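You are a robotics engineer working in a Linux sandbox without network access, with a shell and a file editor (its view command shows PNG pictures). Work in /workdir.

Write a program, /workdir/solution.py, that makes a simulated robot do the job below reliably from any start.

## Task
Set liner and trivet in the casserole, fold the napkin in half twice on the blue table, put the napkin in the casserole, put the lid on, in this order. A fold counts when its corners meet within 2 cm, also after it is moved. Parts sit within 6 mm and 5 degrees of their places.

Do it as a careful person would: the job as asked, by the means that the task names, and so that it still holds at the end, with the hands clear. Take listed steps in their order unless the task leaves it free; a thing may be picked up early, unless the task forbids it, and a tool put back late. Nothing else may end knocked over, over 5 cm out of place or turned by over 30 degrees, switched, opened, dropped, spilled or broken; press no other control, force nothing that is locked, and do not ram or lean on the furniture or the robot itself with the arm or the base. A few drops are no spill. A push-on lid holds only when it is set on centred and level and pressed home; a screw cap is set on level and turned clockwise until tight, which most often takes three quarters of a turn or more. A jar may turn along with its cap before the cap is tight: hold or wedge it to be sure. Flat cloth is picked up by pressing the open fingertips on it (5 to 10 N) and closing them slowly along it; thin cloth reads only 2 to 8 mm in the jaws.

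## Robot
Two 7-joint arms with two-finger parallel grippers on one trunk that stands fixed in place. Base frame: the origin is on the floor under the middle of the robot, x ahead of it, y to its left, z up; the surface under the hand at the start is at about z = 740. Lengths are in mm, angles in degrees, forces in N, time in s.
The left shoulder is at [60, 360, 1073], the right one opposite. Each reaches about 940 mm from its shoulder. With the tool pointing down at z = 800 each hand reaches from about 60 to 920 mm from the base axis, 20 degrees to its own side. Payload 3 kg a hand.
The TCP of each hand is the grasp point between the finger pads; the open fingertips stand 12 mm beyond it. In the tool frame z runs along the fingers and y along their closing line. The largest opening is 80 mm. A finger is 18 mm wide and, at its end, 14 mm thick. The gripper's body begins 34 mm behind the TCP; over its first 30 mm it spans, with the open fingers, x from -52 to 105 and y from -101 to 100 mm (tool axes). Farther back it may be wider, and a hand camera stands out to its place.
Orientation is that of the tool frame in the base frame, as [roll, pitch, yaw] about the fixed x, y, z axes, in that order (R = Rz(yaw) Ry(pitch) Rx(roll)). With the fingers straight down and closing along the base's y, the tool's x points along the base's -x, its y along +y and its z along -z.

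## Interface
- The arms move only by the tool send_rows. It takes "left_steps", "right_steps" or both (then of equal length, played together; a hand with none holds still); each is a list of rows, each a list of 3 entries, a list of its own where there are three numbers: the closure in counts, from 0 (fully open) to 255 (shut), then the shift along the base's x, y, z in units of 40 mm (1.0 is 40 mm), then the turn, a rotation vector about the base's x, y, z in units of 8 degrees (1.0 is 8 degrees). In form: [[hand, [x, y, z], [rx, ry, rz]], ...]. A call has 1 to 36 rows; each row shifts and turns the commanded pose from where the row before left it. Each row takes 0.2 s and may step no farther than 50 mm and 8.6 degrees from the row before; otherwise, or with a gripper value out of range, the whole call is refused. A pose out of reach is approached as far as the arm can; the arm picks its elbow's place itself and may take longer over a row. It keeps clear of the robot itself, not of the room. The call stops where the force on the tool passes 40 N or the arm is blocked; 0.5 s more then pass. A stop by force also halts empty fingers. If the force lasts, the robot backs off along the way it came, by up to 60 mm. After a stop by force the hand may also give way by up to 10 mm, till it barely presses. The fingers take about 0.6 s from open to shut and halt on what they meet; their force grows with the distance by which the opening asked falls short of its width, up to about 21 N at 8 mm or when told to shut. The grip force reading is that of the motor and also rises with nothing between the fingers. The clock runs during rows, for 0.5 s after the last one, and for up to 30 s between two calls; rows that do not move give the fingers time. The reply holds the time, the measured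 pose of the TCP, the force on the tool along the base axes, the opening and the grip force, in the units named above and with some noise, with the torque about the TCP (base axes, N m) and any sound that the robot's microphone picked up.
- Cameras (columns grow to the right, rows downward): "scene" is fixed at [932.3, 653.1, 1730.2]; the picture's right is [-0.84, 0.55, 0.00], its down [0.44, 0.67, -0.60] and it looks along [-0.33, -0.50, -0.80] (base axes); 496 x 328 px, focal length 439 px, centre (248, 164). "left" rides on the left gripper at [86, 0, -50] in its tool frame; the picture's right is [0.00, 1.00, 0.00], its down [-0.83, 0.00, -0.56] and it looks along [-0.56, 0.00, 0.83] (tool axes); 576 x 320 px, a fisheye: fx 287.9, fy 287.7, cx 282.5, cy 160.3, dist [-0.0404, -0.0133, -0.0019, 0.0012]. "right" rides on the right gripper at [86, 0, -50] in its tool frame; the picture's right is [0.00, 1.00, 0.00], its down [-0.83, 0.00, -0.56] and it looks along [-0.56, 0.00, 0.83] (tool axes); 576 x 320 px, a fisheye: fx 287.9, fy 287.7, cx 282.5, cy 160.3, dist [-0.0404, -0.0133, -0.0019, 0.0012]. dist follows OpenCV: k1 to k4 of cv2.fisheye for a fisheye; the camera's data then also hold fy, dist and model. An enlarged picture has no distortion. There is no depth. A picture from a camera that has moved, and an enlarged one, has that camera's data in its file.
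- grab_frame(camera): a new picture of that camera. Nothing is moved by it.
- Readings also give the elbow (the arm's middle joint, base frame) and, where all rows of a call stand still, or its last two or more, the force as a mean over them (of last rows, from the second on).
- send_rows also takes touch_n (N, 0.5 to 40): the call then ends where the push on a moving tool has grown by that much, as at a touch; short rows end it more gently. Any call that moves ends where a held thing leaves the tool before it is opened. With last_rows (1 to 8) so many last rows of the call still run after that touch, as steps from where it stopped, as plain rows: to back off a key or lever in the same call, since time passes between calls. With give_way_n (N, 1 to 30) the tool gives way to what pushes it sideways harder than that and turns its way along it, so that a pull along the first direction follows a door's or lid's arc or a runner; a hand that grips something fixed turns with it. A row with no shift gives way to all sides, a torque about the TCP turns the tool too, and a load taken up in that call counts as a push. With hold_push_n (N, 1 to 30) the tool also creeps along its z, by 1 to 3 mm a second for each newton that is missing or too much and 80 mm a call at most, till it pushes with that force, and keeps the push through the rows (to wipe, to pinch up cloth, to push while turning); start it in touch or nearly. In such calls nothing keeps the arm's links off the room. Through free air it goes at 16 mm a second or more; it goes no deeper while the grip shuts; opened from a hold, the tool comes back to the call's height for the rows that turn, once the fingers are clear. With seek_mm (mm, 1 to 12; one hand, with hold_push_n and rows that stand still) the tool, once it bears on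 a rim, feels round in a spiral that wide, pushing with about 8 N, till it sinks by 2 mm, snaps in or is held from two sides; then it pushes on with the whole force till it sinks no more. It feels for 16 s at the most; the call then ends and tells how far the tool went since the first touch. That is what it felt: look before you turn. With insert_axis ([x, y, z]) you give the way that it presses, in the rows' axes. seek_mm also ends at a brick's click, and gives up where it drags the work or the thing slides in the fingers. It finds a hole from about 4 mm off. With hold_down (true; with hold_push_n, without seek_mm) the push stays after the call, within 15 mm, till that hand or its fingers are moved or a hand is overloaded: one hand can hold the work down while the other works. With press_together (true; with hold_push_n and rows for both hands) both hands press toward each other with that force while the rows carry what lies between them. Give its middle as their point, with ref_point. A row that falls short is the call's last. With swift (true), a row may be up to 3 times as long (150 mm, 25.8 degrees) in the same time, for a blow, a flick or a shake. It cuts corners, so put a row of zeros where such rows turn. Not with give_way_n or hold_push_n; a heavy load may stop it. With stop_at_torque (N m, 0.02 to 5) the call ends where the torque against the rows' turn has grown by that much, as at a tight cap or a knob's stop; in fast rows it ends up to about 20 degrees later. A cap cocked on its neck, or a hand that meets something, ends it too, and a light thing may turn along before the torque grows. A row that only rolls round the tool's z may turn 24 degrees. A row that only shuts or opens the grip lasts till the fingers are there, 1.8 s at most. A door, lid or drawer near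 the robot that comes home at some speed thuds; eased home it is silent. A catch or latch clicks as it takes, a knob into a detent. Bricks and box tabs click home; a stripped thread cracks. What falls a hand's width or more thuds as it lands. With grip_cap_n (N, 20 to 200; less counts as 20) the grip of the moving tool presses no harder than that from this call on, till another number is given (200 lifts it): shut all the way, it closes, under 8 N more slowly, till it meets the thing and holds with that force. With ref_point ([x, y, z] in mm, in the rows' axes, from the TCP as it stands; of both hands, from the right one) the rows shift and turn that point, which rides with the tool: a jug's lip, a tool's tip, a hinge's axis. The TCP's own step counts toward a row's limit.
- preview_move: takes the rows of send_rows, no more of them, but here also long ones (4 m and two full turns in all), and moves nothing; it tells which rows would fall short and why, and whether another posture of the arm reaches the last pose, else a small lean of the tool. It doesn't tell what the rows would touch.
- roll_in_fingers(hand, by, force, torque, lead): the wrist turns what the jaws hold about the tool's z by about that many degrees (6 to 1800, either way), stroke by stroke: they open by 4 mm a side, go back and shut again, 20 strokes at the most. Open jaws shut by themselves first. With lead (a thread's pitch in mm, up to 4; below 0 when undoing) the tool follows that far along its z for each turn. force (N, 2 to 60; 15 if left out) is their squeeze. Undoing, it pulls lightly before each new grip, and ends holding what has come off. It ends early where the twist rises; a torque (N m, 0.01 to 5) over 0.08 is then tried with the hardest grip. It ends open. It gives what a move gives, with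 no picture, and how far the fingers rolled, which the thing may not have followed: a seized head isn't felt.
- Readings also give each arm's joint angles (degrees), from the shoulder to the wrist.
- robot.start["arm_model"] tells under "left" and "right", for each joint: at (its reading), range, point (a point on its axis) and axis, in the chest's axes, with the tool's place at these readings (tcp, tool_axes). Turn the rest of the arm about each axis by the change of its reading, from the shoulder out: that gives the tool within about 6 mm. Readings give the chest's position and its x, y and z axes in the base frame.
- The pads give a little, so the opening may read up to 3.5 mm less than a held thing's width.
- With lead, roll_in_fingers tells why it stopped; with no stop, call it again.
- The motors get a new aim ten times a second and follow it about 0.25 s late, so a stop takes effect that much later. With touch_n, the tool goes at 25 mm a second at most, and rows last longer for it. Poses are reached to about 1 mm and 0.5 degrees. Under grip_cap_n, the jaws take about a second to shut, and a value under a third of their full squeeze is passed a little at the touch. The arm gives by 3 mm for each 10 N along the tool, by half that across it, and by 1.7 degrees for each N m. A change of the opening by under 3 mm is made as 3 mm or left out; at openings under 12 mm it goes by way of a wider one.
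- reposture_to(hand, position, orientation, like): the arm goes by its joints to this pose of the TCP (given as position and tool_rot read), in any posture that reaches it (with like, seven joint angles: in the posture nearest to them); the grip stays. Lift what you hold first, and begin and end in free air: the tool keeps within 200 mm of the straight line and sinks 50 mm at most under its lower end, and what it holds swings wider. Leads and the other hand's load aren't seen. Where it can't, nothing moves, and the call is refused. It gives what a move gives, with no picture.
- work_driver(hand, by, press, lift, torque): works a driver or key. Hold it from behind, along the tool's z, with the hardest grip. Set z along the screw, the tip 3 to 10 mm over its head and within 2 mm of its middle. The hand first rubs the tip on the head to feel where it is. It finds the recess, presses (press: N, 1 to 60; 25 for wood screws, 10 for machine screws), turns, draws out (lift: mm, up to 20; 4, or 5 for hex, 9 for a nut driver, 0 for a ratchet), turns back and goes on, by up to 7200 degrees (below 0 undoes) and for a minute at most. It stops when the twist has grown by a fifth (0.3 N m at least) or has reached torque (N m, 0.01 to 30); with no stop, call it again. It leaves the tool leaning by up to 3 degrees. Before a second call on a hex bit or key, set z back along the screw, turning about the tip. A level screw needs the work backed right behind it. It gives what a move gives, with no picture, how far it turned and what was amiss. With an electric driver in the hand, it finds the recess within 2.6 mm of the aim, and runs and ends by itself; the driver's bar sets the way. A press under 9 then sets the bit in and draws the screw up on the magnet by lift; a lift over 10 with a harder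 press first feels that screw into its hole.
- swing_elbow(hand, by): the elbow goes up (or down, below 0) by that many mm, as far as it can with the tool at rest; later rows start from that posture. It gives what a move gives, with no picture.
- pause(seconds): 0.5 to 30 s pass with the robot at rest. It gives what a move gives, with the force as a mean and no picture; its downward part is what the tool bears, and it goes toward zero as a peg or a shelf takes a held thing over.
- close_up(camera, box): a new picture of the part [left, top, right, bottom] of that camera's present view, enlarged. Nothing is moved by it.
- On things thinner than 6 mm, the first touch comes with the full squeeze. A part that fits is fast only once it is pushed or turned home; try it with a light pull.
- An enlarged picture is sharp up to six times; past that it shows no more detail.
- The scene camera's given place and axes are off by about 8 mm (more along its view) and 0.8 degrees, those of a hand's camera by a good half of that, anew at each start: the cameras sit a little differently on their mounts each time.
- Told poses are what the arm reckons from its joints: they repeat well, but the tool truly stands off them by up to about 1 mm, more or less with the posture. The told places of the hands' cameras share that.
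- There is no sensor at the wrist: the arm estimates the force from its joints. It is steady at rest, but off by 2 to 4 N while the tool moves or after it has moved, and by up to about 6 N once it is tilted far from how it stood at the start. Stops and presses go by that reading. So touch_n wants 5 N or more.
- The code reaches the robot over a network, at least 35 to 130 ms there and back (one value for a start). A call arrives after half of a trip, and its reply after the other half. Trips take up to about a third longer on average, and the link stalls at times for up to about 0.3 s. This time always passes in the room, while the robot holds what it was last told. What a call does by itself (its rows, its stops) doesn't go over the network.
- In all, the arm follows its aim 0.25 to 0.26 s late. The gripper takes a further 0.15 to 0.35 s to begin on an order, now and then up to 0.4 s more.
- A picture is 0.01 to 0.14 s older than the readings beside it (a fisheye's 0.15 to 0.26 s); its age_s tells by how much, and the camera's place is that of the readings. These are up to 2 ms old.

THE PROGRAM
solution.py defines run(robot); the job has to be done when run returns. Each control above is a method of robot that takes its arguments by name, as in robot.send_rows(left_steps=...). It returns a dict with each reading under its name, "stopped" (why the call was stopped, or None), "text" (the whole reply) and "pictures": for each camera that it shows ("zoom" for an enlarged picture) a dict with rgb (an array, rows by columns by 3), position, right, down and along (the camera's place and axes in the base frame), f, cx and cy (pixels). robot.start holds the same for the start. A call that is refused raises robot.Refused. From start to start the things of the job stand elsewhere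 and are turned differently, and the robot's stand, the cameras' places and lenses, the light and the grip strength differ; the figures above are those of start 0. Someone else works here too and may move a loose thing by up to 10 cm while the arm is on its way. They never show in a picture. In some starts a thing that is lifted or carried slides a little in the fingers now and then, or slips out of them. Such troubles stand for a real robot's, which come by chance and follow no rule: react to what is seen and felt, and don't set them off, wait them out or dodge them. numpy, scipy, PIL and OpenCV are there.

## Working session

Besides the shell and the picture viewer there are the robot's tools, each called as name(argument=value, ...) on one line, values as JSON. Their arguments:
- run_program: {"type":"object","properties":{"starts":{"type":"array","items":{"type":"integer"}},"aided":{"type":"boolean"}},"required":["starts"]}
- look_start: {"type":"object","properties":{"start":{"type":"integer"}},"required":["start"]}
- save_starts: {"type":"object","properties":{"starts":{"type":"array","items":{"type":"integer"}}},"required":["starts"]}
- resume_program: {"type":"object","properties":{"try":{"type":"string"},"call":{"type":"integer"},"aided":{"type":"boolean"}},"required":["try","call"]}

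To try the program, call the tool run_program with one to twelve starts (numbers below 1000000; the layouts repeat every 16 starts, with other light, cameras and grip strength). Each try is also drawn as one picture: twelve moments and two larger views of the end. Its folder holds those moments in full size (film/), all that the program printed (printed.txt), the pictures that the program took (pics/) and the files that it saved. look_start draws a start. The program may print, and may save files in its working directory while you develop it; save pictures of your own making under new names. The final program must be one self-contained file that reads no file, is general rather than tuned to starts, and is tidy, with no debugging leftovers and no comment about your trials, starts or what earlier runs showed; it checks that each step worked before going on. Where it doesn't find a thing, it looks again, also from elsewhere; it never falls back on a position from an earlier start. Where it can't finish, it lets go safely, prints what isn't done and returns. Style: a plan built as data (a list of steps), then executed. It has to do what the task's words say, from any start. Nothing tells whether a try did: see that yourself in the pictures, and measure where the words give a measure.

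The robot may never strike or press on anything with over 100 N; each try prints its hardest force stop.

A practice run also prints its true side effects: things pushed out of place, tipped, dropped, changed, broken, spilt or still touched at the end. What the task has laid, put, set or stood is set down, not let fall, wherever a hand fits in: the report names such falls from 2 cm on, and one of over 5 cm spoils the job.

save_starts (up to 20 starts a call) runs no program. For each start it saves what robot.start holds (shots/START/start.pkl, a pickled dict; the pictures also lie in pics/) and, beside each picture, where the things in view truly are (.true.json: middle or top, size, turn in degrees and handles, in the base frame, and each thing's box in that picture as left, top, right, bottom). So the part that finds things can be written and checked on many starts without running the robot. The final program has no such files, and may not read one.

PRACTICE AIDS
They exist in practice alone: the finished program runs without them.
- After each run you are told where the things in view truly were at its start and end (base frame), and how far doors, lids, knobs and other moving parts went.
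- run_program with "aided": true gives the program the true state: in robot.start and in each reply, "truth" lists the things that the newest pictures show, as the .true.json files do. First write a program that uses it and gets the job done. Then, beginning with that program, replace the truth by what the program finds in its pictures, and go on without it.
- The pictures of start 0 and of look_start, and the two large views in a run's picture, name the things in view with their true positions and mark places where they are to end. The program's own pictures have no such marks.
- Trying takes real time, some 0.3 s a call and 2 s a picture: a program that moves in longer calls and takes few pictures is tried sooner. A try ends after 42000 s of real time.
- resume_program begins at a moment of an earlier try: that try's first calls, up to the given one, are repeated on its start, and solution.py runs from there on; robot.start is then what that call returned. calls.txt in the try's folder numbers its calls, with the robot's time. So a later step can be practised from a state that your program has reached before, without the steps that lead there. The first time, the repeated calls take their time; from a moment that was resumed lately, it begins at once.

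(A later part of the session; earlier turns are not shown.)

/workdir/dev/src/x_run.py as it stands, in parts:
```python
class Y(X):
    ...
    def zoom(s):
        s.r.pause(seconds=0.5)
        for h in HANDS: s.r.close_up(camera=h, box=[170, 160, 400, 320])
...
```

run_program(starts=[8,9,12,14,24,25,28,30,40,41,44,46], aided=true)

```text
start 8: the program ran to its end; ended at 181 s after 106 calls; force stops 0; side effects: none; picture: runs/024_start8/film.png
truly, at the start (base frame, mm): casserole middle [494.0, -245.0, 768.0], turned -91.0 degrees; steel liner middle [493.0, -565.0, 767.0], turned -121.0 degrees; steel trivet middle [643.0, 386.0, 750.0], turned 94.0 degrees; napkin middle [482.0, 34.0, 741.0], its own corners [[349.0, 157.0, 741.0], [363.0, -101.0, 742.0], [615.0, -90.0, 743.0], [607.0, 168.0, 742.0]], 100% lying open; blue table top [700.0, -100.0, 740.0], turned -90.0 degrees; casserole top [494.0, -245.0, 756.0], turned -91.0 degrees; casserole lid middle [822.0, 41.0, 763.0], turned 1.0 degrees
truly, at the end (base frame, mm): casserole middle [494.0, -245.0, 768.0], turned -91.0 degrees; steel liner middle [493.0, -565.0, 767.0], turned -121.0 degrees; steel trivet middle [643.0, 386.0, 750.0], turned 94.0 degrees; napkin middle [521.0, 87.0, 747.0], its own corners [[571.0, 48.0, 743.0], [573.0, 0.0, 749.0], [573.0, -3.0, 741.0], [571.0, 48.0, 744.0]], 28% lying open; blue table top [700.0, -100.0, 740.0], turned -90.0 degrees; casserole lid middle [822.0, 41.0, 763.0], turned 1.0 degrees
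V k=1 off1=0 tilt1=0 w1=40 w=36 push=7 off=0
 pinched 1.9 1.9 [ 15.  14. -12. -13.] ERR1 al [-7. -4.] lat [0. 1.] top 13.0
 gathered [18. 17. 16. 16.] (2.4, 2.7)
 fold2  w2.2/2.7 S13 al[ 7  0 -4 -3] lat[ 4 -4 -2  2] top26
  free  w43.9/43.9 S13 al[ 7  0 -4 -3] lat[ 4 -4 -2  2] top22
  L132 nose+9 hump0  w3.7/4.1 S23 al[ -2 -10   5   7] lat[ -2 -10   5   7] top21
  laid  w3.7/4.1 S28 al[  0 -14   5   9] lat[  0 -10   4   6] top28
  free  w43.7/44.0 S27 al[ -1 -13   5   9] lat[  0 -10   4   6] top18
  L138 nose+14   SHORT t 122.5 left  row 8 (row 8: joint 6 at its end (1 is at the shoulder); short by 4.0 mm and 0.0 degrees)
   SHORT t 123.3 left  row 1 (row 1: joint 6 at its end (1 is at the shoulder); short by 3.0 mm and 2.0 degrees)
   SHORT t 124.4 left  row 3 (row 3: joint 6 at its end (1 is at the shoulder); short by 4.0 mm and 0.0 degrees)
   SHORT t 126.1 left  row 1 (row 1: joint 6 at its end (1 is at the shoulder); short by 3.0 mm and 2.0 degrees)
 scoop6 w0.0/3.6 S26 al[  0 -13   5   8] lat[  0 -11   4   6] top22
  laid  w0.0/3.6 S26 al[ 2 -7  1  5] lat[ 13   1 -10  -4] top29
  free  w43.5/43.5 S25 al[ 3 -8  1  4] lat[13  1 -9 -5] top28
  L112 nose-4 hump15 w9.7/4.2 S30 al[ 0 -9  4  4] lat[ 17   6 -13 -10] top23
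  laid  w9.4/4.1 S52 al[-6 -5  5  5] lat[ 26  23 -25 -24] top28
 edge 350.0 100 30 nd (1 is at the shoulder); short by 32.0 mm and 3.0 degrees; another posture of the arm reaches the last pose)
 edge 350.0 200 30 reaches the last pose from here; it does with the tool turned by [8.0, 10.0, 7.0] degrees about the base axes)
 edge 350.0 100 45 nd (1 is at the shoulder); short by 12.0 mm and 2.0 degrees; another posture of the arm reaches the last pose)
 edge 350.0 200 45 aches the last pose from here; it does with the tool turned by [2.0, -15.0, -2.0] degrees about the base axes)

start 9: the program ran to its end; ended at 173 s after 98 calls; force stops 0; side effects: none; picture: runs/024_start9/film.png
truly, at the start (base frame, mm): casserole middle [550.0, -176.0, 768.0], turned 177.0 degrees; steel liner middle [523.0, -487.0, 767.0], turned -179.0 degrees; steel trivet middle [671.0, 473.0, 750.0], turned 165.0 degrees; napkin middle [570.0, 138.0, 741.0], its own corners [[434.0, 258.0, 741.0], [455.0, 0.0, 743.0], [706.0, 17.0, 743.0], [692.0, 275.0, 742.0]], 100% lying open; blue table top [750.0, 0.0, 740.0], turned -90.0 degrees; casserole top [550.0, -176.0, 756.0], turned 177.0 degrees; casserole lid middle [912.0, -101.0, 763.0], turned 67.0 degrees
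truly, at the end (base frame, mm): casserole middle [550.0, -176.0, 768.0], turned 177.0 degrees; steel liner middle [523.0, -487.0, 767.0], turned -179.0 degrees; steel trivet middle [671.0, 473.0, 750.0], turned 165.0 degrees; napkin middle [593.0, 158.0, 746.0], its own corners [[630.0, 107.0, 741.0], [635.0, 122.0, 740.0], [602.0, 110.0, 741.0], [623.0, 73.0, 750.0]], 27% lying open; blue table top [750.0, 0.0, 740.0], turned -90.0 degrees; casserole top [550.0, -176.0, 756.0], turned 177.0 degrees; casserole lid middle [912.0, -101.0, 763.0], turned 67.0 degrees
V k=3 off1=0 tilt1=0 w1=40 w=42 push=7 off=0
 pinched 1.9 1.9 [ 14.  15. -12. -14.] ERR1 al [-6. -4.] lat [ 1. -1.] top 13.0
 gathered [21. 19. 15. 15.] (2.4, 4.3)
 fold2  w2.4/2.7 S10 al[ 6  0 -2 -3] lat[ 2 -4  0  2] top25
  free  w44.0/44.0 S 9 al[ 5 -1 -2 -3] lat[ 2 -4  0  2] top17
  L131 nose+10 hump15 w2.4/9.7 S19 al[-1 -7  3  4] lat[-2 -8  4  7] top15
  laid  w2.4/9.7 S20 al[-3 -7  5  5] lat[-5 -8  6  7] top21
  free  w44.3/43.5 S20 al[-3 -7  5  5] lat[-5 -9  6  7] top12
  L127 nose+12 scoop14 w2.2/1.4 S20 al[-3 -7  6  5] lat[-5 -9  7  7] top26
  laid  w2.2/1.4 S55 al[ -1 -13  -8  22] lat[ -5 -18  -2  25] top19
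  open  w15.9/16.2 S53 al[ -1 -13  -7  21] lat[ -4 -17  -2  23] top19
 stay   w2.2/1.6 S55 al[ -2 -13  -8  23] lat[ -4 -18  -2  24] top18
  laid  w1.9/1.6 S52 al[21 -9 -7 -5] lat[ -3 -21  -5  30] top22
 edge 400.0 100 30 nd (1 is at the shoulder); short by 35.0 mm and 3.0 degrees; another posture of the arm reaches the last pose)
 edge 400.0 200 30  would meet the other arm; short by 32.0 mm and 3.0 degrees; another posture of the arm reaches the last pose)
 edge 400.0 100 45 nd (1 is at the shoulder); short by 33.0 mm and 5.0 degrees; another posture of the arm reaches the last pose)
 edge 400.0 200 45 eaches the last pose from here; it does with the tool turned by [2.0, 15.0, -2.0] degrees about the base axes)

start 12: the program ran to its end; ended at 99 s after 57 calls; force stops 0; side effects: none; picture: runs/024_start12/film.png
truly, at the start (base frame, mm): casserole middle [582.0, -53.0, 768.0], turned -93.0 degrees; steel liner middle [595.0, -346.0, 767.0], turned -103.0 degrees; steel trivet middle [665.0, 528.0, 750.0], turned 135.0 degrees; napkin middle [494.0, 243.0, 741.0], its own corners [[365.0, 370.0, 741.0], [371.0, 112.0, 742.0], [623.0, 115.0, 743.0], [623.0, 373.0, 742.0]], 100% lying open; blue table top [700.0, 100.0, 740.0], turned -90.0 degrees; casserole top [582.0, -53.0, 756.0], turned -93.0 degrees; casserole lid middle [894.0, 166.0, 763.0], turned 124.0 degrees
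truly, at the end (base frame, mm): casserole middle [582.0, -53.0, 768.0], turned -93.0 degrees; steel liner middle [595.0, -346.0, 767.0], turned -103.0 degrees; steel trivet middle [665.0, 528.0, 750.0], turned 135.0 degrees; napkin middle [524.0, 249.0, 744.0], its own corners [[579.0, 178.0, 745.0], [569.0, 180.0, 742.0], [566.0, 175.0, 741.0], [577.0, 176.0, 745.0]], 26% lying open; blue table top [700.0, 100.0, 740.0], turned -90.0 degrees; casserole top [582.0, -53.0, 756.0], turned -93.0 degrees; casserole lid middle [894.0, 166.0, 763.0], turned 124.0 degrees
V k=9 off1=0 tilt1=0 w1=40 w=36 push=10 off=0
 pinched 1.7 1.7 [ 14.  14. -12. -13.] ERR1 al [-7. -5.] lat [1. 1.] top 13.0
 gathered [18. 18. 15. 16.] (2.2, 2.8)
 fold2  w2.2/2.8 S14 al[ 7  4 -6 -5] lat[ 3 -2 -2  0] top25
  free  w43.4/43.7 S14 al[ 6  4 -6 -4] lat[ 3 -2 -2  0] top23
  L132 nose+9   SHORT t 98.9 left  row 1 (row 1: joint 6 at its end (1 is at the shoulder); short by 3.0 mm and 1.0 degrees)
['  File "solution.py", line 590, in run', '  File "solution.py", line 567, in regrip'] TROUBLE a hand cannot get to its pose

start 14: the program ran to its end; ended at 182 s after 91 calls; force stops 0; side effects: roti cloth is still touched; picture: runs/024_start14/film.png
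truly, at the start (base frame, mm): casserole middle [563.0, -42.0, 768.0], turned -86.0 degrees; steel liner middle [593.0, -367.0, 767.0], turned 60.0 degrees; steel trivet middle [511.0, 587.0, 750.0], turned 79.0 degrees; napkin middle [545.0, 233.0, 741.0], its own corners [[408.0, 352.0, 741.0], [431.0, 94.0, 742.0], [682.0, 113.0, 743.0], [666.0, 371.0, 742.0]], 100% lying open; blue table top [750.0, 100.0, 740.0], turned -90.0 degrees; casserole top [563.0, -42.0, 756.0], turned -86.0 degrees; casserole lid middle [882.0, 107.0, 763.0], turned -92.0 degrees
truly, at the end (base frame, mm): casserole middle [563.0, -42.0, 768.0], turned -86.0 degrees; steel liner middle [593.0, -367.0, 767.0], turned 60.0 degrees; steel trivet middle [511.0, 587.0, 750.0], turned 79.0 degrees; napkin middle [538.0, 232.0, 751.0], its own corners [[585.0, 178.0, 745.0], [580.0, 156.0, 759.0], [579.0, 153.0, 762.0], [588.0, 190.0, 743.0]], 17% lying open; blue table top [750.0, 100.0, 740.0], turned -90.0 degrees; casserole top [563.0, -42.0, 756.0], turned -86.0 degrees; casserole lid middle [882.0, 107.0, 763.0], turned -92.0 degrees
V k=10 off1=0 tilt1=0 w1=34 w=42 push=10 off=0
 pinched 1.9 1.9 [ 16.  13. -11. -12.] ERR1 al [-9. -5.] lat [2. 1.] top 13.0
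 gathered [21. 21. 16. 14.] (4.4, 5.1)
 fold2  w4.2/2.6 S11 al[ 6  2 -4 -4] lat[ 3 -2 -1  1] top26
  open  w16.3/15.5 S24 al[14 -1 -6 -7] lat[ 7 -3 -2 -2] top21
 stay   w2.4/2.7 S22 al[13 -1 -6 -6] lat[ 7 -4 -2 -1] top23
  laid  w2.4/2.7 S14 al[ 8 -3 -3 -2] lat[ 5 -4 -2  0] top27
  free  w43.9/43.5 S14 al[ 8 -2 -4 -2] lat[ 6 -3 -2  0] top21
  L134 nose+12 hump0  w3.7/8.8 S21 al[  1 -10   4   5] lat[ 0 -9  4  5] top18
  laid  w1.9/3.6 S23 al[ 10 -12  -3   4] lat[-4 -8  6  6] top30
  free  w43.9/43.5 S22 al[ 12 -10  -4   3] lat[-4 -8  5  7] top19
  L127 nose+13 scoop6 w0.0/3.7 S21 al[11 -7 -5  1] lat[-3 -8  5  6] top24
  laid  w0.0/4.1 S43 al[ 1  1  0 -1] lat[ 17  14  -9 -21] top37

start 24: the program ran to its end; ended at 249 s after 130 calls; force stops 0; side effects: none; picture: runs/024_start24/film.png
truly, at the start (base frame, mm): casserole middle [494.0, -245.0, 768.0], turned -91.0 degrees; steel liner middle [493.0, -565.0, 767.0], turned -121.0 degrees; steel trivet middle [643.0, 386.0, 750.0], turned 94.0 degrees; napkin middle [482.0, 34.0, 741.0], its own corners [[349.0, 157.0, 741.0], [363.0, -101.0, 742.0], [615.0, -90.0, 743.0], [607.0, 168.0, 742.0]], 100% lying open; blue table top [700.0, -100.0, 740.0], turned -90.0 degrees; casserole top [494.0, -245.0, 756.0], turned -91.0 degrees; casserole lid middle [822.0, 41.0, 763.0], turned 1.0 degrees
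truly, at the end (base frame, mm): casserole middle [494.0, -245.0, 768.0], turned -91.0 degrees; steel liner middle [493.0, -565.0, 767.0], turned -121.0 degrees; steel trivet middle [643.0, 386.0, 750.0], turned 94.0 degrees; napkin middle [535.0, 129.0, 754.0], its own corners [[597.0, 84.0, 743.0], [520.0, 143.0, 741.0], [499.0, 145.0, 741.0], [546.0, 45.0, 745.0]], 19% lying open; blue table top [700.0, -100.0, 740.0], turned -90.0 degrees; casserole top [494.0, -245.0, 756.0], turned -91.0 degrees; casserole lid middle [822.0, 41.0, 763.0], turned 1.0 degrees
V k=0 off1=0 tilt1=0 w1=34 w=36 push=7 off=0
 pinched 1.8 1.8 [ 16.  11. -30. -13.] ERR1 al [-5. -6.] lat [-8. -6.] top 18.0
 gathered [19. 16.  6. 13.] (6.5, 2.0)
 gathered [18.  8.  7. 15.] (2.2, 2.0)
 gathered [21. 14.  8.  9.] (1.8, 1.8)
 gathered [14. 18. 11. 14.] (2.2, 6.8)
 fold2  w2.2/2.0 S86 al[ 13  43 -41 -15] lat[ 30 -29 -35  34] top29
  open  w16.2/16.0 S88 al[ 12  45 -42 -15] lat[ 29 -30 -34  35] top28
 stay   w2.0/2.0 S87 al[ 12  45 -41 -16] lat[ 30 -29 -34  33] top28
  laid  w2.0/2.0 S100 al[ 16  43 -43 -16] lat[ 38 -31 -42  35] top29
  free  w43.5/43.5 S99 al[ 15  43 -44 -15] lat[ 38 -32 -42  36] top29
  L126 nose+5 hump0  w3.5/1.8 S99 al[ 13  46 -44 -14] lat[ 39 -32 -43  36] top27
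  laid  w3.0/1.8 S113 al[ 16  54 -48 -22] lat[ 45 -41 -47  43] top28
  free  w43.8/44.0 S115 al[ 17  55 -49 -23] lat[ 45 -41 -47  44] top30
  L134 nose+9 scoop6 w1.8/0.0 S116 al[ 15  59 -46 -28] lat[ 47 -38 -47  39] top26
  laid  w1.8/0.0 S107 al[ 47  27 -55 -18] lat[-30 -31   5  55] top42
 edge 350.0 100 30 every row is in reach
 edge 350.0 200 30 every row is in reach
 edge 350.0 100 45 every row is in reach
 edge 350.0 200 45 eaches the last pose from here; it does with the tool turned by [1.0, 15.0, -1.0] degrees about the base axes)

start 25: the program ran to its end; ended at 171 s after 92 calls; force stops 0; side effects: roti cloth is still touched; picture: runs/024_start25/film.png
truly, at the start (base frame, mm): casserole middle [550.0, -176.0, 768.0], turned 177.0 degrees; steel liner middle [523.0, -487.0, 767.0], turned -179.0 degrees; steel trivet middle [671.0, 474.0, 750.0], turned 165.0 degrees; napkin middle [570.0, 138.0, 741.0], its own corners [[434.0, 258.0, 741.0], [455.0, 0.0, 743.0], [706.0, 17.0, 743.0], [692.0, 275.0, 742.0]], 100% lying open; blue table top [750.0, 0.0, 740.0], turned -90.0 degrees; casserole top [550.0, -176.0, 756.0], turned 177.0 degrees; casserole lid middle [912.0, -101.0, 763.0], turned 67.0 degrees
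truly, at the end (base frame, mm): casserole middle [550.0, -176.0, 768.0], turned 177.0 degrees; steel liner middle [523.0, -487.0, 767.0], turned -179.0 degrees; steel trivet middle [671.0, 474.0, 750.0], turned 165.0 degrees; napkin middle [592.0, 149.0, 743.0], its own corners [[643.0, 78.0, 741.0], [641.0, 77.0, 741.0], [638.0, 77.0, 741.0], [641.0, 77.0, 745.0]], 26% lying open; blue table top [750.0, 0.0, 740.0], turned -90.0 degrees; casserole top [550.0, -176.0, 756.0], turned 177.0 degrees; casserole lid middle [912.0, -101.0, 763.0], turned 67.0 degrees
V k=4 off1=0 tilt1=0 w1=34 w=36 push=7 off=0
 pinched 1.8 1.8 [ 14.  14. -12. -14.] ERR1 al [-8. -3.] lat [2. 1.] top 13.0
 gathered [17. 18. 14. 15.] (2.5, 5.5)
 fold2  w2.5/3.0 S10 al[ 6  0 -2 -3] lat[ 2 -4  0  2] top26
  free  w43.9/44.1 S 9 al[ 5 -1 -3 -2] lat[ 2 -4  0  2] top17
  L128 nose+10 scoop14 w2.0/2.0 S 9 al[ 5  0 -2 -3] lat[ 2 -4  0  2] top26
  laid  w2.0/2.0 S 9 al[ 5 -1 -2 -2] lat[ 2 -4  0  1] top18
  open  w15.9/16.0 S 8 al[ 5 -1 -2 -2] lat[ 2 -3  1  1] top16
 stay   w2.0/2.0 S 9 al[ 5 -1 -2 -2] lat[ 3 -4  0  0] top17
  laid  w1.8/2.0 S 5 al[ 3 -1 -2 -1] lat[ 2 -1  0  0] top18
  free  w44.1/44.2 S 6 al[ 3  0 -1 -1] lat[ 2 -1  0  0] top11
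  L129 nose+3 hump0  w3.6/3.9 S 7 al[ 4 -1 -2 -2] lat[ 2 -1  0  0] top14
  laid  w2.0/3.6 S 5 al[ 3  0 -2  0] lat[ 1  0 -1  0] top18

start 28: the program ran to its end; ended at 101 s after 57 calls; force stops 1, the hardest at 48 N; side effects: none; picture: runs/024_start28/film.png
truly, at the start (base frame, mm): casserole middle [582.0, -53.0, 768.0], turned -93.0 degrees; steel liner middle [595.0, -346.0, 767.0], turned -103.0 degrees; steel trivet middle [665.0, 528.0, 750.0], turned 135.0 degrees; napkin middle [494.0, 243.0, 741.0], its own corners [[365.0, 370.0, 741.0], [371.0, 111.0, 742.0], [623.0, 115.0, 743.0], [623.0, 373.0, 742.0]], 100% lying open; blue table top [700.0, 100.0, 740.0], turned -90.0 degrees; casserole top [582.0, -53.0, 756.0], turned -93.0 degrees; casserole lid middle [894.0, 166.0, 763.0], turned 124.0 degrees
truly, at the end (base frame, mm): casserole middle [582.0, -53.0, 768.0], turned -93.0 degrees; steel liner middle [595.0, -346.0, 767.0], turned -103.0 degrees; steel trivet middle [665.0, 528.0, 750.0], turned 135.0 degrees; napkin middle [523.0, 249.0, 743.0], its own corners [[576.0, 178.0, 741.0], [570.0, 181.0, 741.0], [565.0, 176.0, 741.0], [576.0, 176.0, 746.0]], 26% lying open; blue table top [700.0, 100.0, 740.0], turned -90.0 degrees; casserole top [582.0, -53.0, 756.0], turned -93.0 degrees; casserole lid middle [894.0, 166.0, 763.0], turned 124.0 degrees
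V k=7 off1=0 tilt1=0 w1=40 w=42 push=10 off=0
   STOP 30.8  (left hand): the force on the tool passed i
 pinched 1.8 1.9 [ 13.  16. -11. -13.] ERR1 al [-6. -3.] lat [0. 0.] top 12.0
 gathered [23. 21. 14. 14.] (2.5, 3.4)
 fold2  w2.5/3.1 S14 al[ 7  2 -3 -6] lat[ 3 -3 -1  1] top26
  free  w43.8/43.6 S12 al[ 6  2 -4 -4] lat[ 3 -3 -1  1] top21
  L132 nose+10['  File "solution.py", line 590, in run', '  File "solution.py", line 567, in regrip'] TROUBLE a hand cannot get to its pose

start 30: the program ran to its end; ended at 159 s after 92 calls; force stops 0; side effects: roti cloth is still touched; picture: runs/024_start30/film.png
truly, at the start (base frame, mm): casserole middle [563.0, -42.0, 768.0], turned -86.0 degrees; steel liner middle [593.0, -367.0, 767.0], turned 60.0 degrees; steel trivet middle [511.0, 587.0, 750.0], turned 79.0 degrees; napkin middle [545.0, 233.0, 741.0], its own corners [[408.0, 352.0, 741.0], [431.0, 94.0, 742.0], [682.0, 113.0, 743.0], [666.0, 371.0, 742.0]], 100% lying open; blue table top [750.0, 100.0, 740.0], turned -90.0 degrees; casserole top [563.0, -42.0, 756.0], turned -86.0 degrees; casserole lid middle [882.0, 107.0, 763.0], turned -92.0 degrees
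truly, at the end (base frame, mm): casserole middle [563.0, -42.0, 768.0], turned -86.0 degrees; steel liner middle [593.0, -367.0, 767.0], turned 60.0 degrees; steel trivet middle [511.0, 587.0, 750.0], turned 79.0 degrees; napkin middle [554.0, 231.0, 750.0], its own corners [[584.0, 153.0, 748.0], [587.0, 161.0, 745.0], [583.0, 156.0, 746.0], [580.0, 158.0, 749.0]], 19% lying open; blue table top [750.0, 100.0, 740.0], turned -90.0 degrees; casserole top [563.0, -42.0, 756.0], turned -86.0 degrees; casserole lid middle [882.0, 107.0, 763.0], turned -92.0 degrees
V k=8 off1=0 tilt1=0 w1=34 w=36 push=10 off=0
 pinched 1.7 1.7 [ 15.  14. -13. -13.] ERR1 al [-8. -5.] lat [2. 1.] top 13.0
 gathered [20. 20. 15. 15.] (2.2, 2.8)
 fold2  w2.2/2.8 S12 al[ 8 -1 -3 -4] lat[ 2 -4  0  3] top26
  free  w44.0/44.0 S11 al[ 7 -1 -4 -3] lat[ 2 -4  0  2] top19
  L130 nose+7 hump15 w2.2/2.8 S10 al[ 6 -2 -3 -1] lat[ 2 -5  0  3] top19
  laid  w2.2/2.8 S10 al[ 6 -1 -3 -2] lat[ 2 -1 -1  0] top23
  free  w44.2/44.2 S10 al[ 6 -1 -3 -2] lat[ 2 -1 -1  0] top12
  L129 nose+7 scoop14 w0.0/2.0 S10 al[ 6 -1 -3 -2] lat[ 2 -1 -1  0] top24
  laid  w0.0/2.0 S 6 al[ 0 -1 -1  2] lat[ 2 -4  2  1] top38
  open  w16.0/15.7 S 7 al[ 0 -2 -2  4] lat[ 1 -4  3  1] top32
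 stay   w0.0/2.2 S 7 al[-1 -1 -2  4] lat[ 1 -4  3  1] top29
  laid  w0.0/2.0 S 9 al[ 0 -2 -1  3] lat[ 1 -4  4  0] top36

start 40: the program ran to its end; ended at 129 s after 73 calls; force stops 0; side effects: none; picture: runs/024_start40/film.png
truly, at the start (base frame, mm): casserole middle [494.0, -245.0, 768.0], turned -91.0 degrees; steel liner middle [493.0, -565.0, 767.0], turned -121.0 degrees; steel trivet middle [643.0, 386.0, 750.0], turned 94.0 degrees; napkin middle [482.0, 34.0, 741.0], its own corners [[349.0, 157.0, 741.0], [363.0, -101.0, 742.0], [615.0, -90.0, 743.0], [607.0, 168.0, 742.0]], 100% lying open; blue table top [700.0, -100.0, 740.0], turned -90.0 degrees; casserole top [494.0, -245.0, 756.0], turned -91.0 degrees; casserole lid middle [822.0, 41.0, 763.0], turned 1.0 degrees
truly, at the end (base frame, mm): casserole middle [494.0, -245.0, 768.0], turned -91.0 degrees; steel liner middle [493.0, -565.0, 767.0], turned -121.0 degrees; steel trivet middle [643.0, 386.0, 750.0], turned 94.0 degrees; napkin middle [522.0, 84.0, 743.0], its own corners [[560.0, 6.0, 744.0], [578.0, 22.0, 741.0], [570.0, 12.0, 741.0], [557.0, 5.0, 746.0]], 28% lying open; blue table top [700.0, -100.0, 740.0], turned -90.0 degrees; casserole top [494.0, -245.0, 756.0], turned -91.0 degrees; casserole lid middle [822.0, 41.0, 763.0], turned 1.0 degrees
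V k=6 off1=0 tilt1=0 w1=34 w=42 push=10 off=0
 pinched 1.9 1.9 [ 15.  14. -12. -13.] ERR1 al [-8. -5.] lat [0. 1.] top 13.0
 gathered [22. 20. 15. 15.] (2.7, 3.2)
 fold2  w2.7/3.0 S13 al[ 7  1 -3 -5] lat[ 5 -5 -1  1] top25
  free  w44.0/43.5 S11 al[ 6  1 -3 -3] lat[ 5 -4 -1  1] top20
  L132 nose+10 hump0  w3.8/8.6 S19 al[ 0 -6  3  3] lat[  0 -10   4   6] top19
  laid  w3.5/6.8 S25 al[ -2 -10   6   6] lat[ -1 -12   6   6] top27
  free  w43.5/43.7 S27 al[ -4 -10   5   8] lat[ -1 -13   6   8] top17
  L126 nose+13   SHORT t 123.5 left  row 6 (row 6: joint 6 at its end (1 is at the shoulder); short by 3.0 mm and 0.0 degrees)
   SHORT t 124.6 left  row 3 (row 3: joint 6 at its end (1 is at the shoulder); short by 3.0 mm and 0.0 degrees)
   SHORT t 125.4 left  row 1 (row 1: joint 6 at its end (1 is at the shoulder); short by 4.0 mm and 2.0 degrees)
   SHORT t 126.2 left  row 1 (row 1: joint 6 at its end (1 is at the shoulder); short by 4.0 mm and 2.0 degrees)
   SHORT t 126.9 left  row 1 (row 1: joint 6 at its end (1 is at the shoulder); short by 4.0 mm and 2.0 degrees)
   SHORT t 127.7 left  row 1 (row 1: joint 6 at its end (1 is at the shoulder); short by 4.0 mm and 2.0 degrees)
   SHORT t 128.5 left  row 1 (row 1: joint 6 at its end (1 is at the shoulder); short by 4.0 mm and 2.0 degrees)
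['  File "solution.py", line 590, in run', '  File "solution.py", line 567, in regrip'] TROUBLE a hand cannot get to its pose

start 41: the program ran to its end; ended at 191 s after 106 calls; force stops 0; side effects: none; picture: runs/024_start41/film.png
truly, at the start (base frame, mm): casserole middle [550.0, -176.0, 768.0], turned 177.0 degrees; steel liner middle [523.0, -487.0, 767.0], turned -179.0 degrees; steel trivet middle [671.0, 473.0, 750.0], turned 165.0 degrees; napkin middle [570.0, 138.0, 741.0], its own corners [[434.0, 258.0, 741.0], [455.0, 0.0, 743.0], [706.0, 17.0, 743.0], [692.0, 275.0, 742.0]], 100% lying open; blue table top [750.0, 0.0, 740.0], turned -90.0 degrees; casserole top [550.0, -176.0, 756.0], turned 177.0 degrees; casserole lid middle [912.0, -101.0, 763.0], turned 67.0 degrees
truly, at the end (base frame, mm): casserole middle [550.0, -176.0, 768.0], turned 177.0 degrees; steel liner middle [523.0, -487.0, 767.0], turned -179.0 degrees; steel trivet middle [671.0, 473.0, 750.0], turned 165.0 degrees; napkin middle [588.0, 120.0, 750.0], its own corners [[626.0, 50.0, 741.0], [630.0, 68.0, 741.0], [625.0, 69.0, 741.0], [623.0, 50.0, 741.0]], 20% lying open; blue table top [750.0, 0.0, 740.0], turned -90.0 degrees; casserole top [550.0, -176.0, 756.0], turned 177.0 degrees; casserole lid middle [912.0, -101.0, 763.0], turned 67.0 degrees
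V k=2 off1=0 tilt1=0 w1=34 w=42 push=7 off=0
 pinched 1.7 1.7 [ 16.  15. -11. -13.] ERR1 al [-6. -6.] lat [1. 0.] top 12.0
 gathered [21. 19. 16. 16.] (4.6, 3.7)
 fold2  w4.4/2.6 S15 al[ 8  4 -5 -7] lat[ 3 -2 -1  0] top26
  free  w44.4/44.2 S14 al[ 8  4 -6 -6] lat[ 3 -2 -1  0] top24
  L131 nose+7 scoop6 w0.0/3.7 S11 al[ 6  2 -4 -5] lat[ 2 -3  0  1] top27
  laid  w0.0/3.7 S10 al[ 6  0 -4 -3] lat[-1 -5  3  3] top36
  free  w44.4/43.7 S11 al[ 6  0 -4 -2] lat[-1 -5  3  3] top37
  L127 nose-9 hump15 w1.2/3.9 S14 al[ 4 -2 -2  0] lat[-3 -8  5  6] top24
  laid  w1.2/3.7 S11 al[ 5 -1 -3  0] lat[-4 -3  4  3] top24
  free  w44.4/43.7 S11 al[ 6 -2 -4 -1] lat[-4 -3  3  3] top19
  L128 nose+3 scoop14 w0.0/2.4 S12 al[ 6 -1 -3 -2] lat[-4 -3  4  4] top29
  laid  w0.0/2.2 S19 al[ 4 -1 -3  0] lat[-9 -8  8  9] top36
 edge 400.0 100 30 every row is in reach
 edge 400.0 200 30 every row is in reach
 edge 400.0 100 45 every row is in reach
 edge 400.0 200 45 eaches the last pose from here; it does with the tool turned by [1.0, 15.0, -1.0] degrees about the base axes)

start 44: the program ran to its end; ended at 143 s after 73 calls; force stops 1, the hardest at 50 N; side effects: none; picture: runs/024_start44/film.png
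truly, at the start (base frame, mm): casserole middle [582.0, -53.0, 768.0], turned -93.0 degrees; steel liner middle [595.0, -346.0, 767.0], turned -103.0 degrees; steel trivet middle [665.0, 528.0, 750.0], turned 135.0 degrees; napkin middle [494.0, 243.0, 741.0], its own corners [[365.0, 370.0, 741.0], [371.0, 111.0, 742.0], [623.0, 115.0, 743.0], [623.0, 373.0, 742.0]], 100% lying open; blue table top [700.0, 100.0, 740.0], turned -90.0 degrees; casserole top [582.0, -53.0, 756.0], turned -93.0 degrees; casserole lid middle [894.0, 166.0, 763.0], turned 124.0 degrees
truly, at the end (base frame, mm): casserole middle [582.0, -53.0, 768.0], turned -93.0 degrees; steel liner middle [595.0, -346.0, 767.0], turned -103.0 degrees; steel trivet middle [665.0, 528.0, 750.0], turned 135.0 degrees; napkin middle [520.0, 252.0, 743.0], its own corners [[563.0, 175.0, 744.0], [563.0, 180.0, 742.0], [561.0, 178.0, 741.0], [561.0, 174.0, 746.0]], 26% lying open; blue table top [700.0, 100.0, 740.0], turned -90.0 degrees; casserole lid middle [894.0, 166.0, 763.0], turned 124.0 degrees
V k=11 off1=0 tilt1=0 w1=40 w=42 push=10 off=0
   STOP 31.4  (left hand): the force on the tool passed i
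 pinched 1.9 1.9 [ 16.  14. -12. -13.] ERR1 al [-5. -2.] lat [-1. -1.] top 11.0
 gathered [20. 19. 16. 16.] (5.3, 3.0)
 fold2  w2.5/2.9 S15 al[ 8  4 -7 -6] lat[ 1 -4  1  2] top26
  free  w43.9/43.7 S15 al[ 8  4 -7 -6] lat[ 1 -4  1  2] top25
  L128 nose+5 hump0  w2.5/3.6 S12 al[ 1 -2  1  1] lat[-2 -6  4  5] top27
  laid  w2.5/3.6 S 7 al[ 1 -1 -1  0] lat[-2 -3  2  3] top31
  free  w44.3/43.5 S 7 al[ 1  0 -1  1] lat[-1 -3  2  3] top17
  L128 nose+12['  File "solution.py", line 590, in run', '  File "solution.py", line 567, in regrip'] TROUBLE a hand cannot get to its pose

start 46: the program ran to its end; ended at 168 s after 91 calls; force stops 0; side effects: roti cloth is still touched; picture: runs/024_start46/film.png
truly, at the start (base frame, mm): casserole middle [563.0, -42.0, 768.0], turned -86.0 degrees; steel liner middle [593.0, -367.0, 767.0], turned 60.0 degrees; steel trivet middle [511.0, 587.0, 750.0], turned 79.0 degrees; napkin middle [545.0, 233.0, 741.0], its own corners [[408.0, 352.0, 741.0], [431.0, 94.0, 742.0], [682.0, 113.0, 743.0], [666.0, 371.0, 742.0]], 100% lying open; blue table top [750.0, 100.0, 740.0], turned -90.0 degrees; casserole top [563.0, -42.0, 756.0], turned -86.0 degrees; casserole lid middle [882.0, 107.0, 763.0], turned -92.0 degrees
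truly, at the end (base frame, mm): casserole middle [563.0, -42.0, 768.0], turned -86.0 degrees; steel liner middle [593.0, -367.0, 767.0], turned 60.0 degrees; steel trivet middle [511.0, 587.0, 750.0], turned 79.0 degrees; napkin middle [550.0, 220.0, 751.0], its own corners [[567.0, 152.0, 741.0], [566.0, 155.0, 741.0], [561.0, 159.0, 741.0], [566.0, 152.0, 742.0]], 17% lying open; blue table top [750.0, 100.0, 740.0], turned -90.0 degrees; casserole top [563.0, -42.0, 756.0], turned -86.0 degrees; casserole lid middle [882.0, 107.0, 763.0], turned -92.0 degrees
V k=5 off1=0 tilt1=0 w1=40 w=36 push=7 off=0
 pinched 1.8 1.8 [ 15.  14. -11. -13.] ERR1 al [-6. -4.] lat [1. 0.] top 13.0
 gathered [19. 18. 16. 16.] (5.5, 3.0)
 fold2  w2.5/3.0 S16 al[ 9  4 -6 -7] lat[ 2 -4  0  1] top26
  open  w15.5/16.0 S22 al[ 11   8  -8 -11] lat[ 4 -2 -1 -1] top22
 stay   w2.5/3.2 S21 al[ 11   8  -9 -10] lat[ 4 -1 -1 -1] top23
  laid  w2.5/3.2 S17 al[10 -1 -5 -4] lat[ 5 -3 -1  0] top27
  free  w43.5/43.2 S17 al[10 -1 -5 -4] lat[ 5 -4 -1  0] top19
  L130 nose+10 hump0  w2.2/3.0 S12 al[ 8 -2 -3 -2] lat[ 2 -4  0  1] top15
  laid  w2.2/3.0 S 9 al[ 5  0 -3 -1] lat[ 1 -1 -1  0] top22
  free  w44.5/43.8 S 9 al[ 5  0 -3 -2] lat[ 1  0 -1  0] top11
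  L128 nose+5 scoop6 w0.0/2.2 S 9 al[ 5  0 -3 -3] lat[ 2  0 -1  0] top18
  laid  w0.0/2.2 S 9 al[ 5 -1 -2 -1] lat[-4 -1  2  2] top39
```

```bash
cd /workdir; cat > /tmp/v.py <<'E'
import cv2,numpy as np,glob,sys
rows=[]
for s in sys.argv[1:]:
    fs=sorted(glob.glob('runs/%s/pics/*zoom.png'%s))[:6]
    o=[cv2.resize(np.clip(cv2.imread(f)*1.4,0,255).astype(np.uint8),(320,222),interpolation=cv2.INTER_AREA) for f in fs]
    o+=[np.zeros_like(o[0])]*(6-len(o))
    cv2.putText(o[0],s,(3,14),0,0.5,(255,255,255),1)
    rows.append(np.hstack(o))
cv2.imwrite('dev/m.png',np.vstack(rows))
E
python3 /tmp/v.py 024_start8 024_start9 024_start30 024_start40 024_start44 024_start25; python3 -c "
import cv2,glob; print(cv2.imread(glob.glob('/workdir/runs/024_start8/pics/*zoom.png')[0]).shape)"
```

```text
(576, 576, 3)
```

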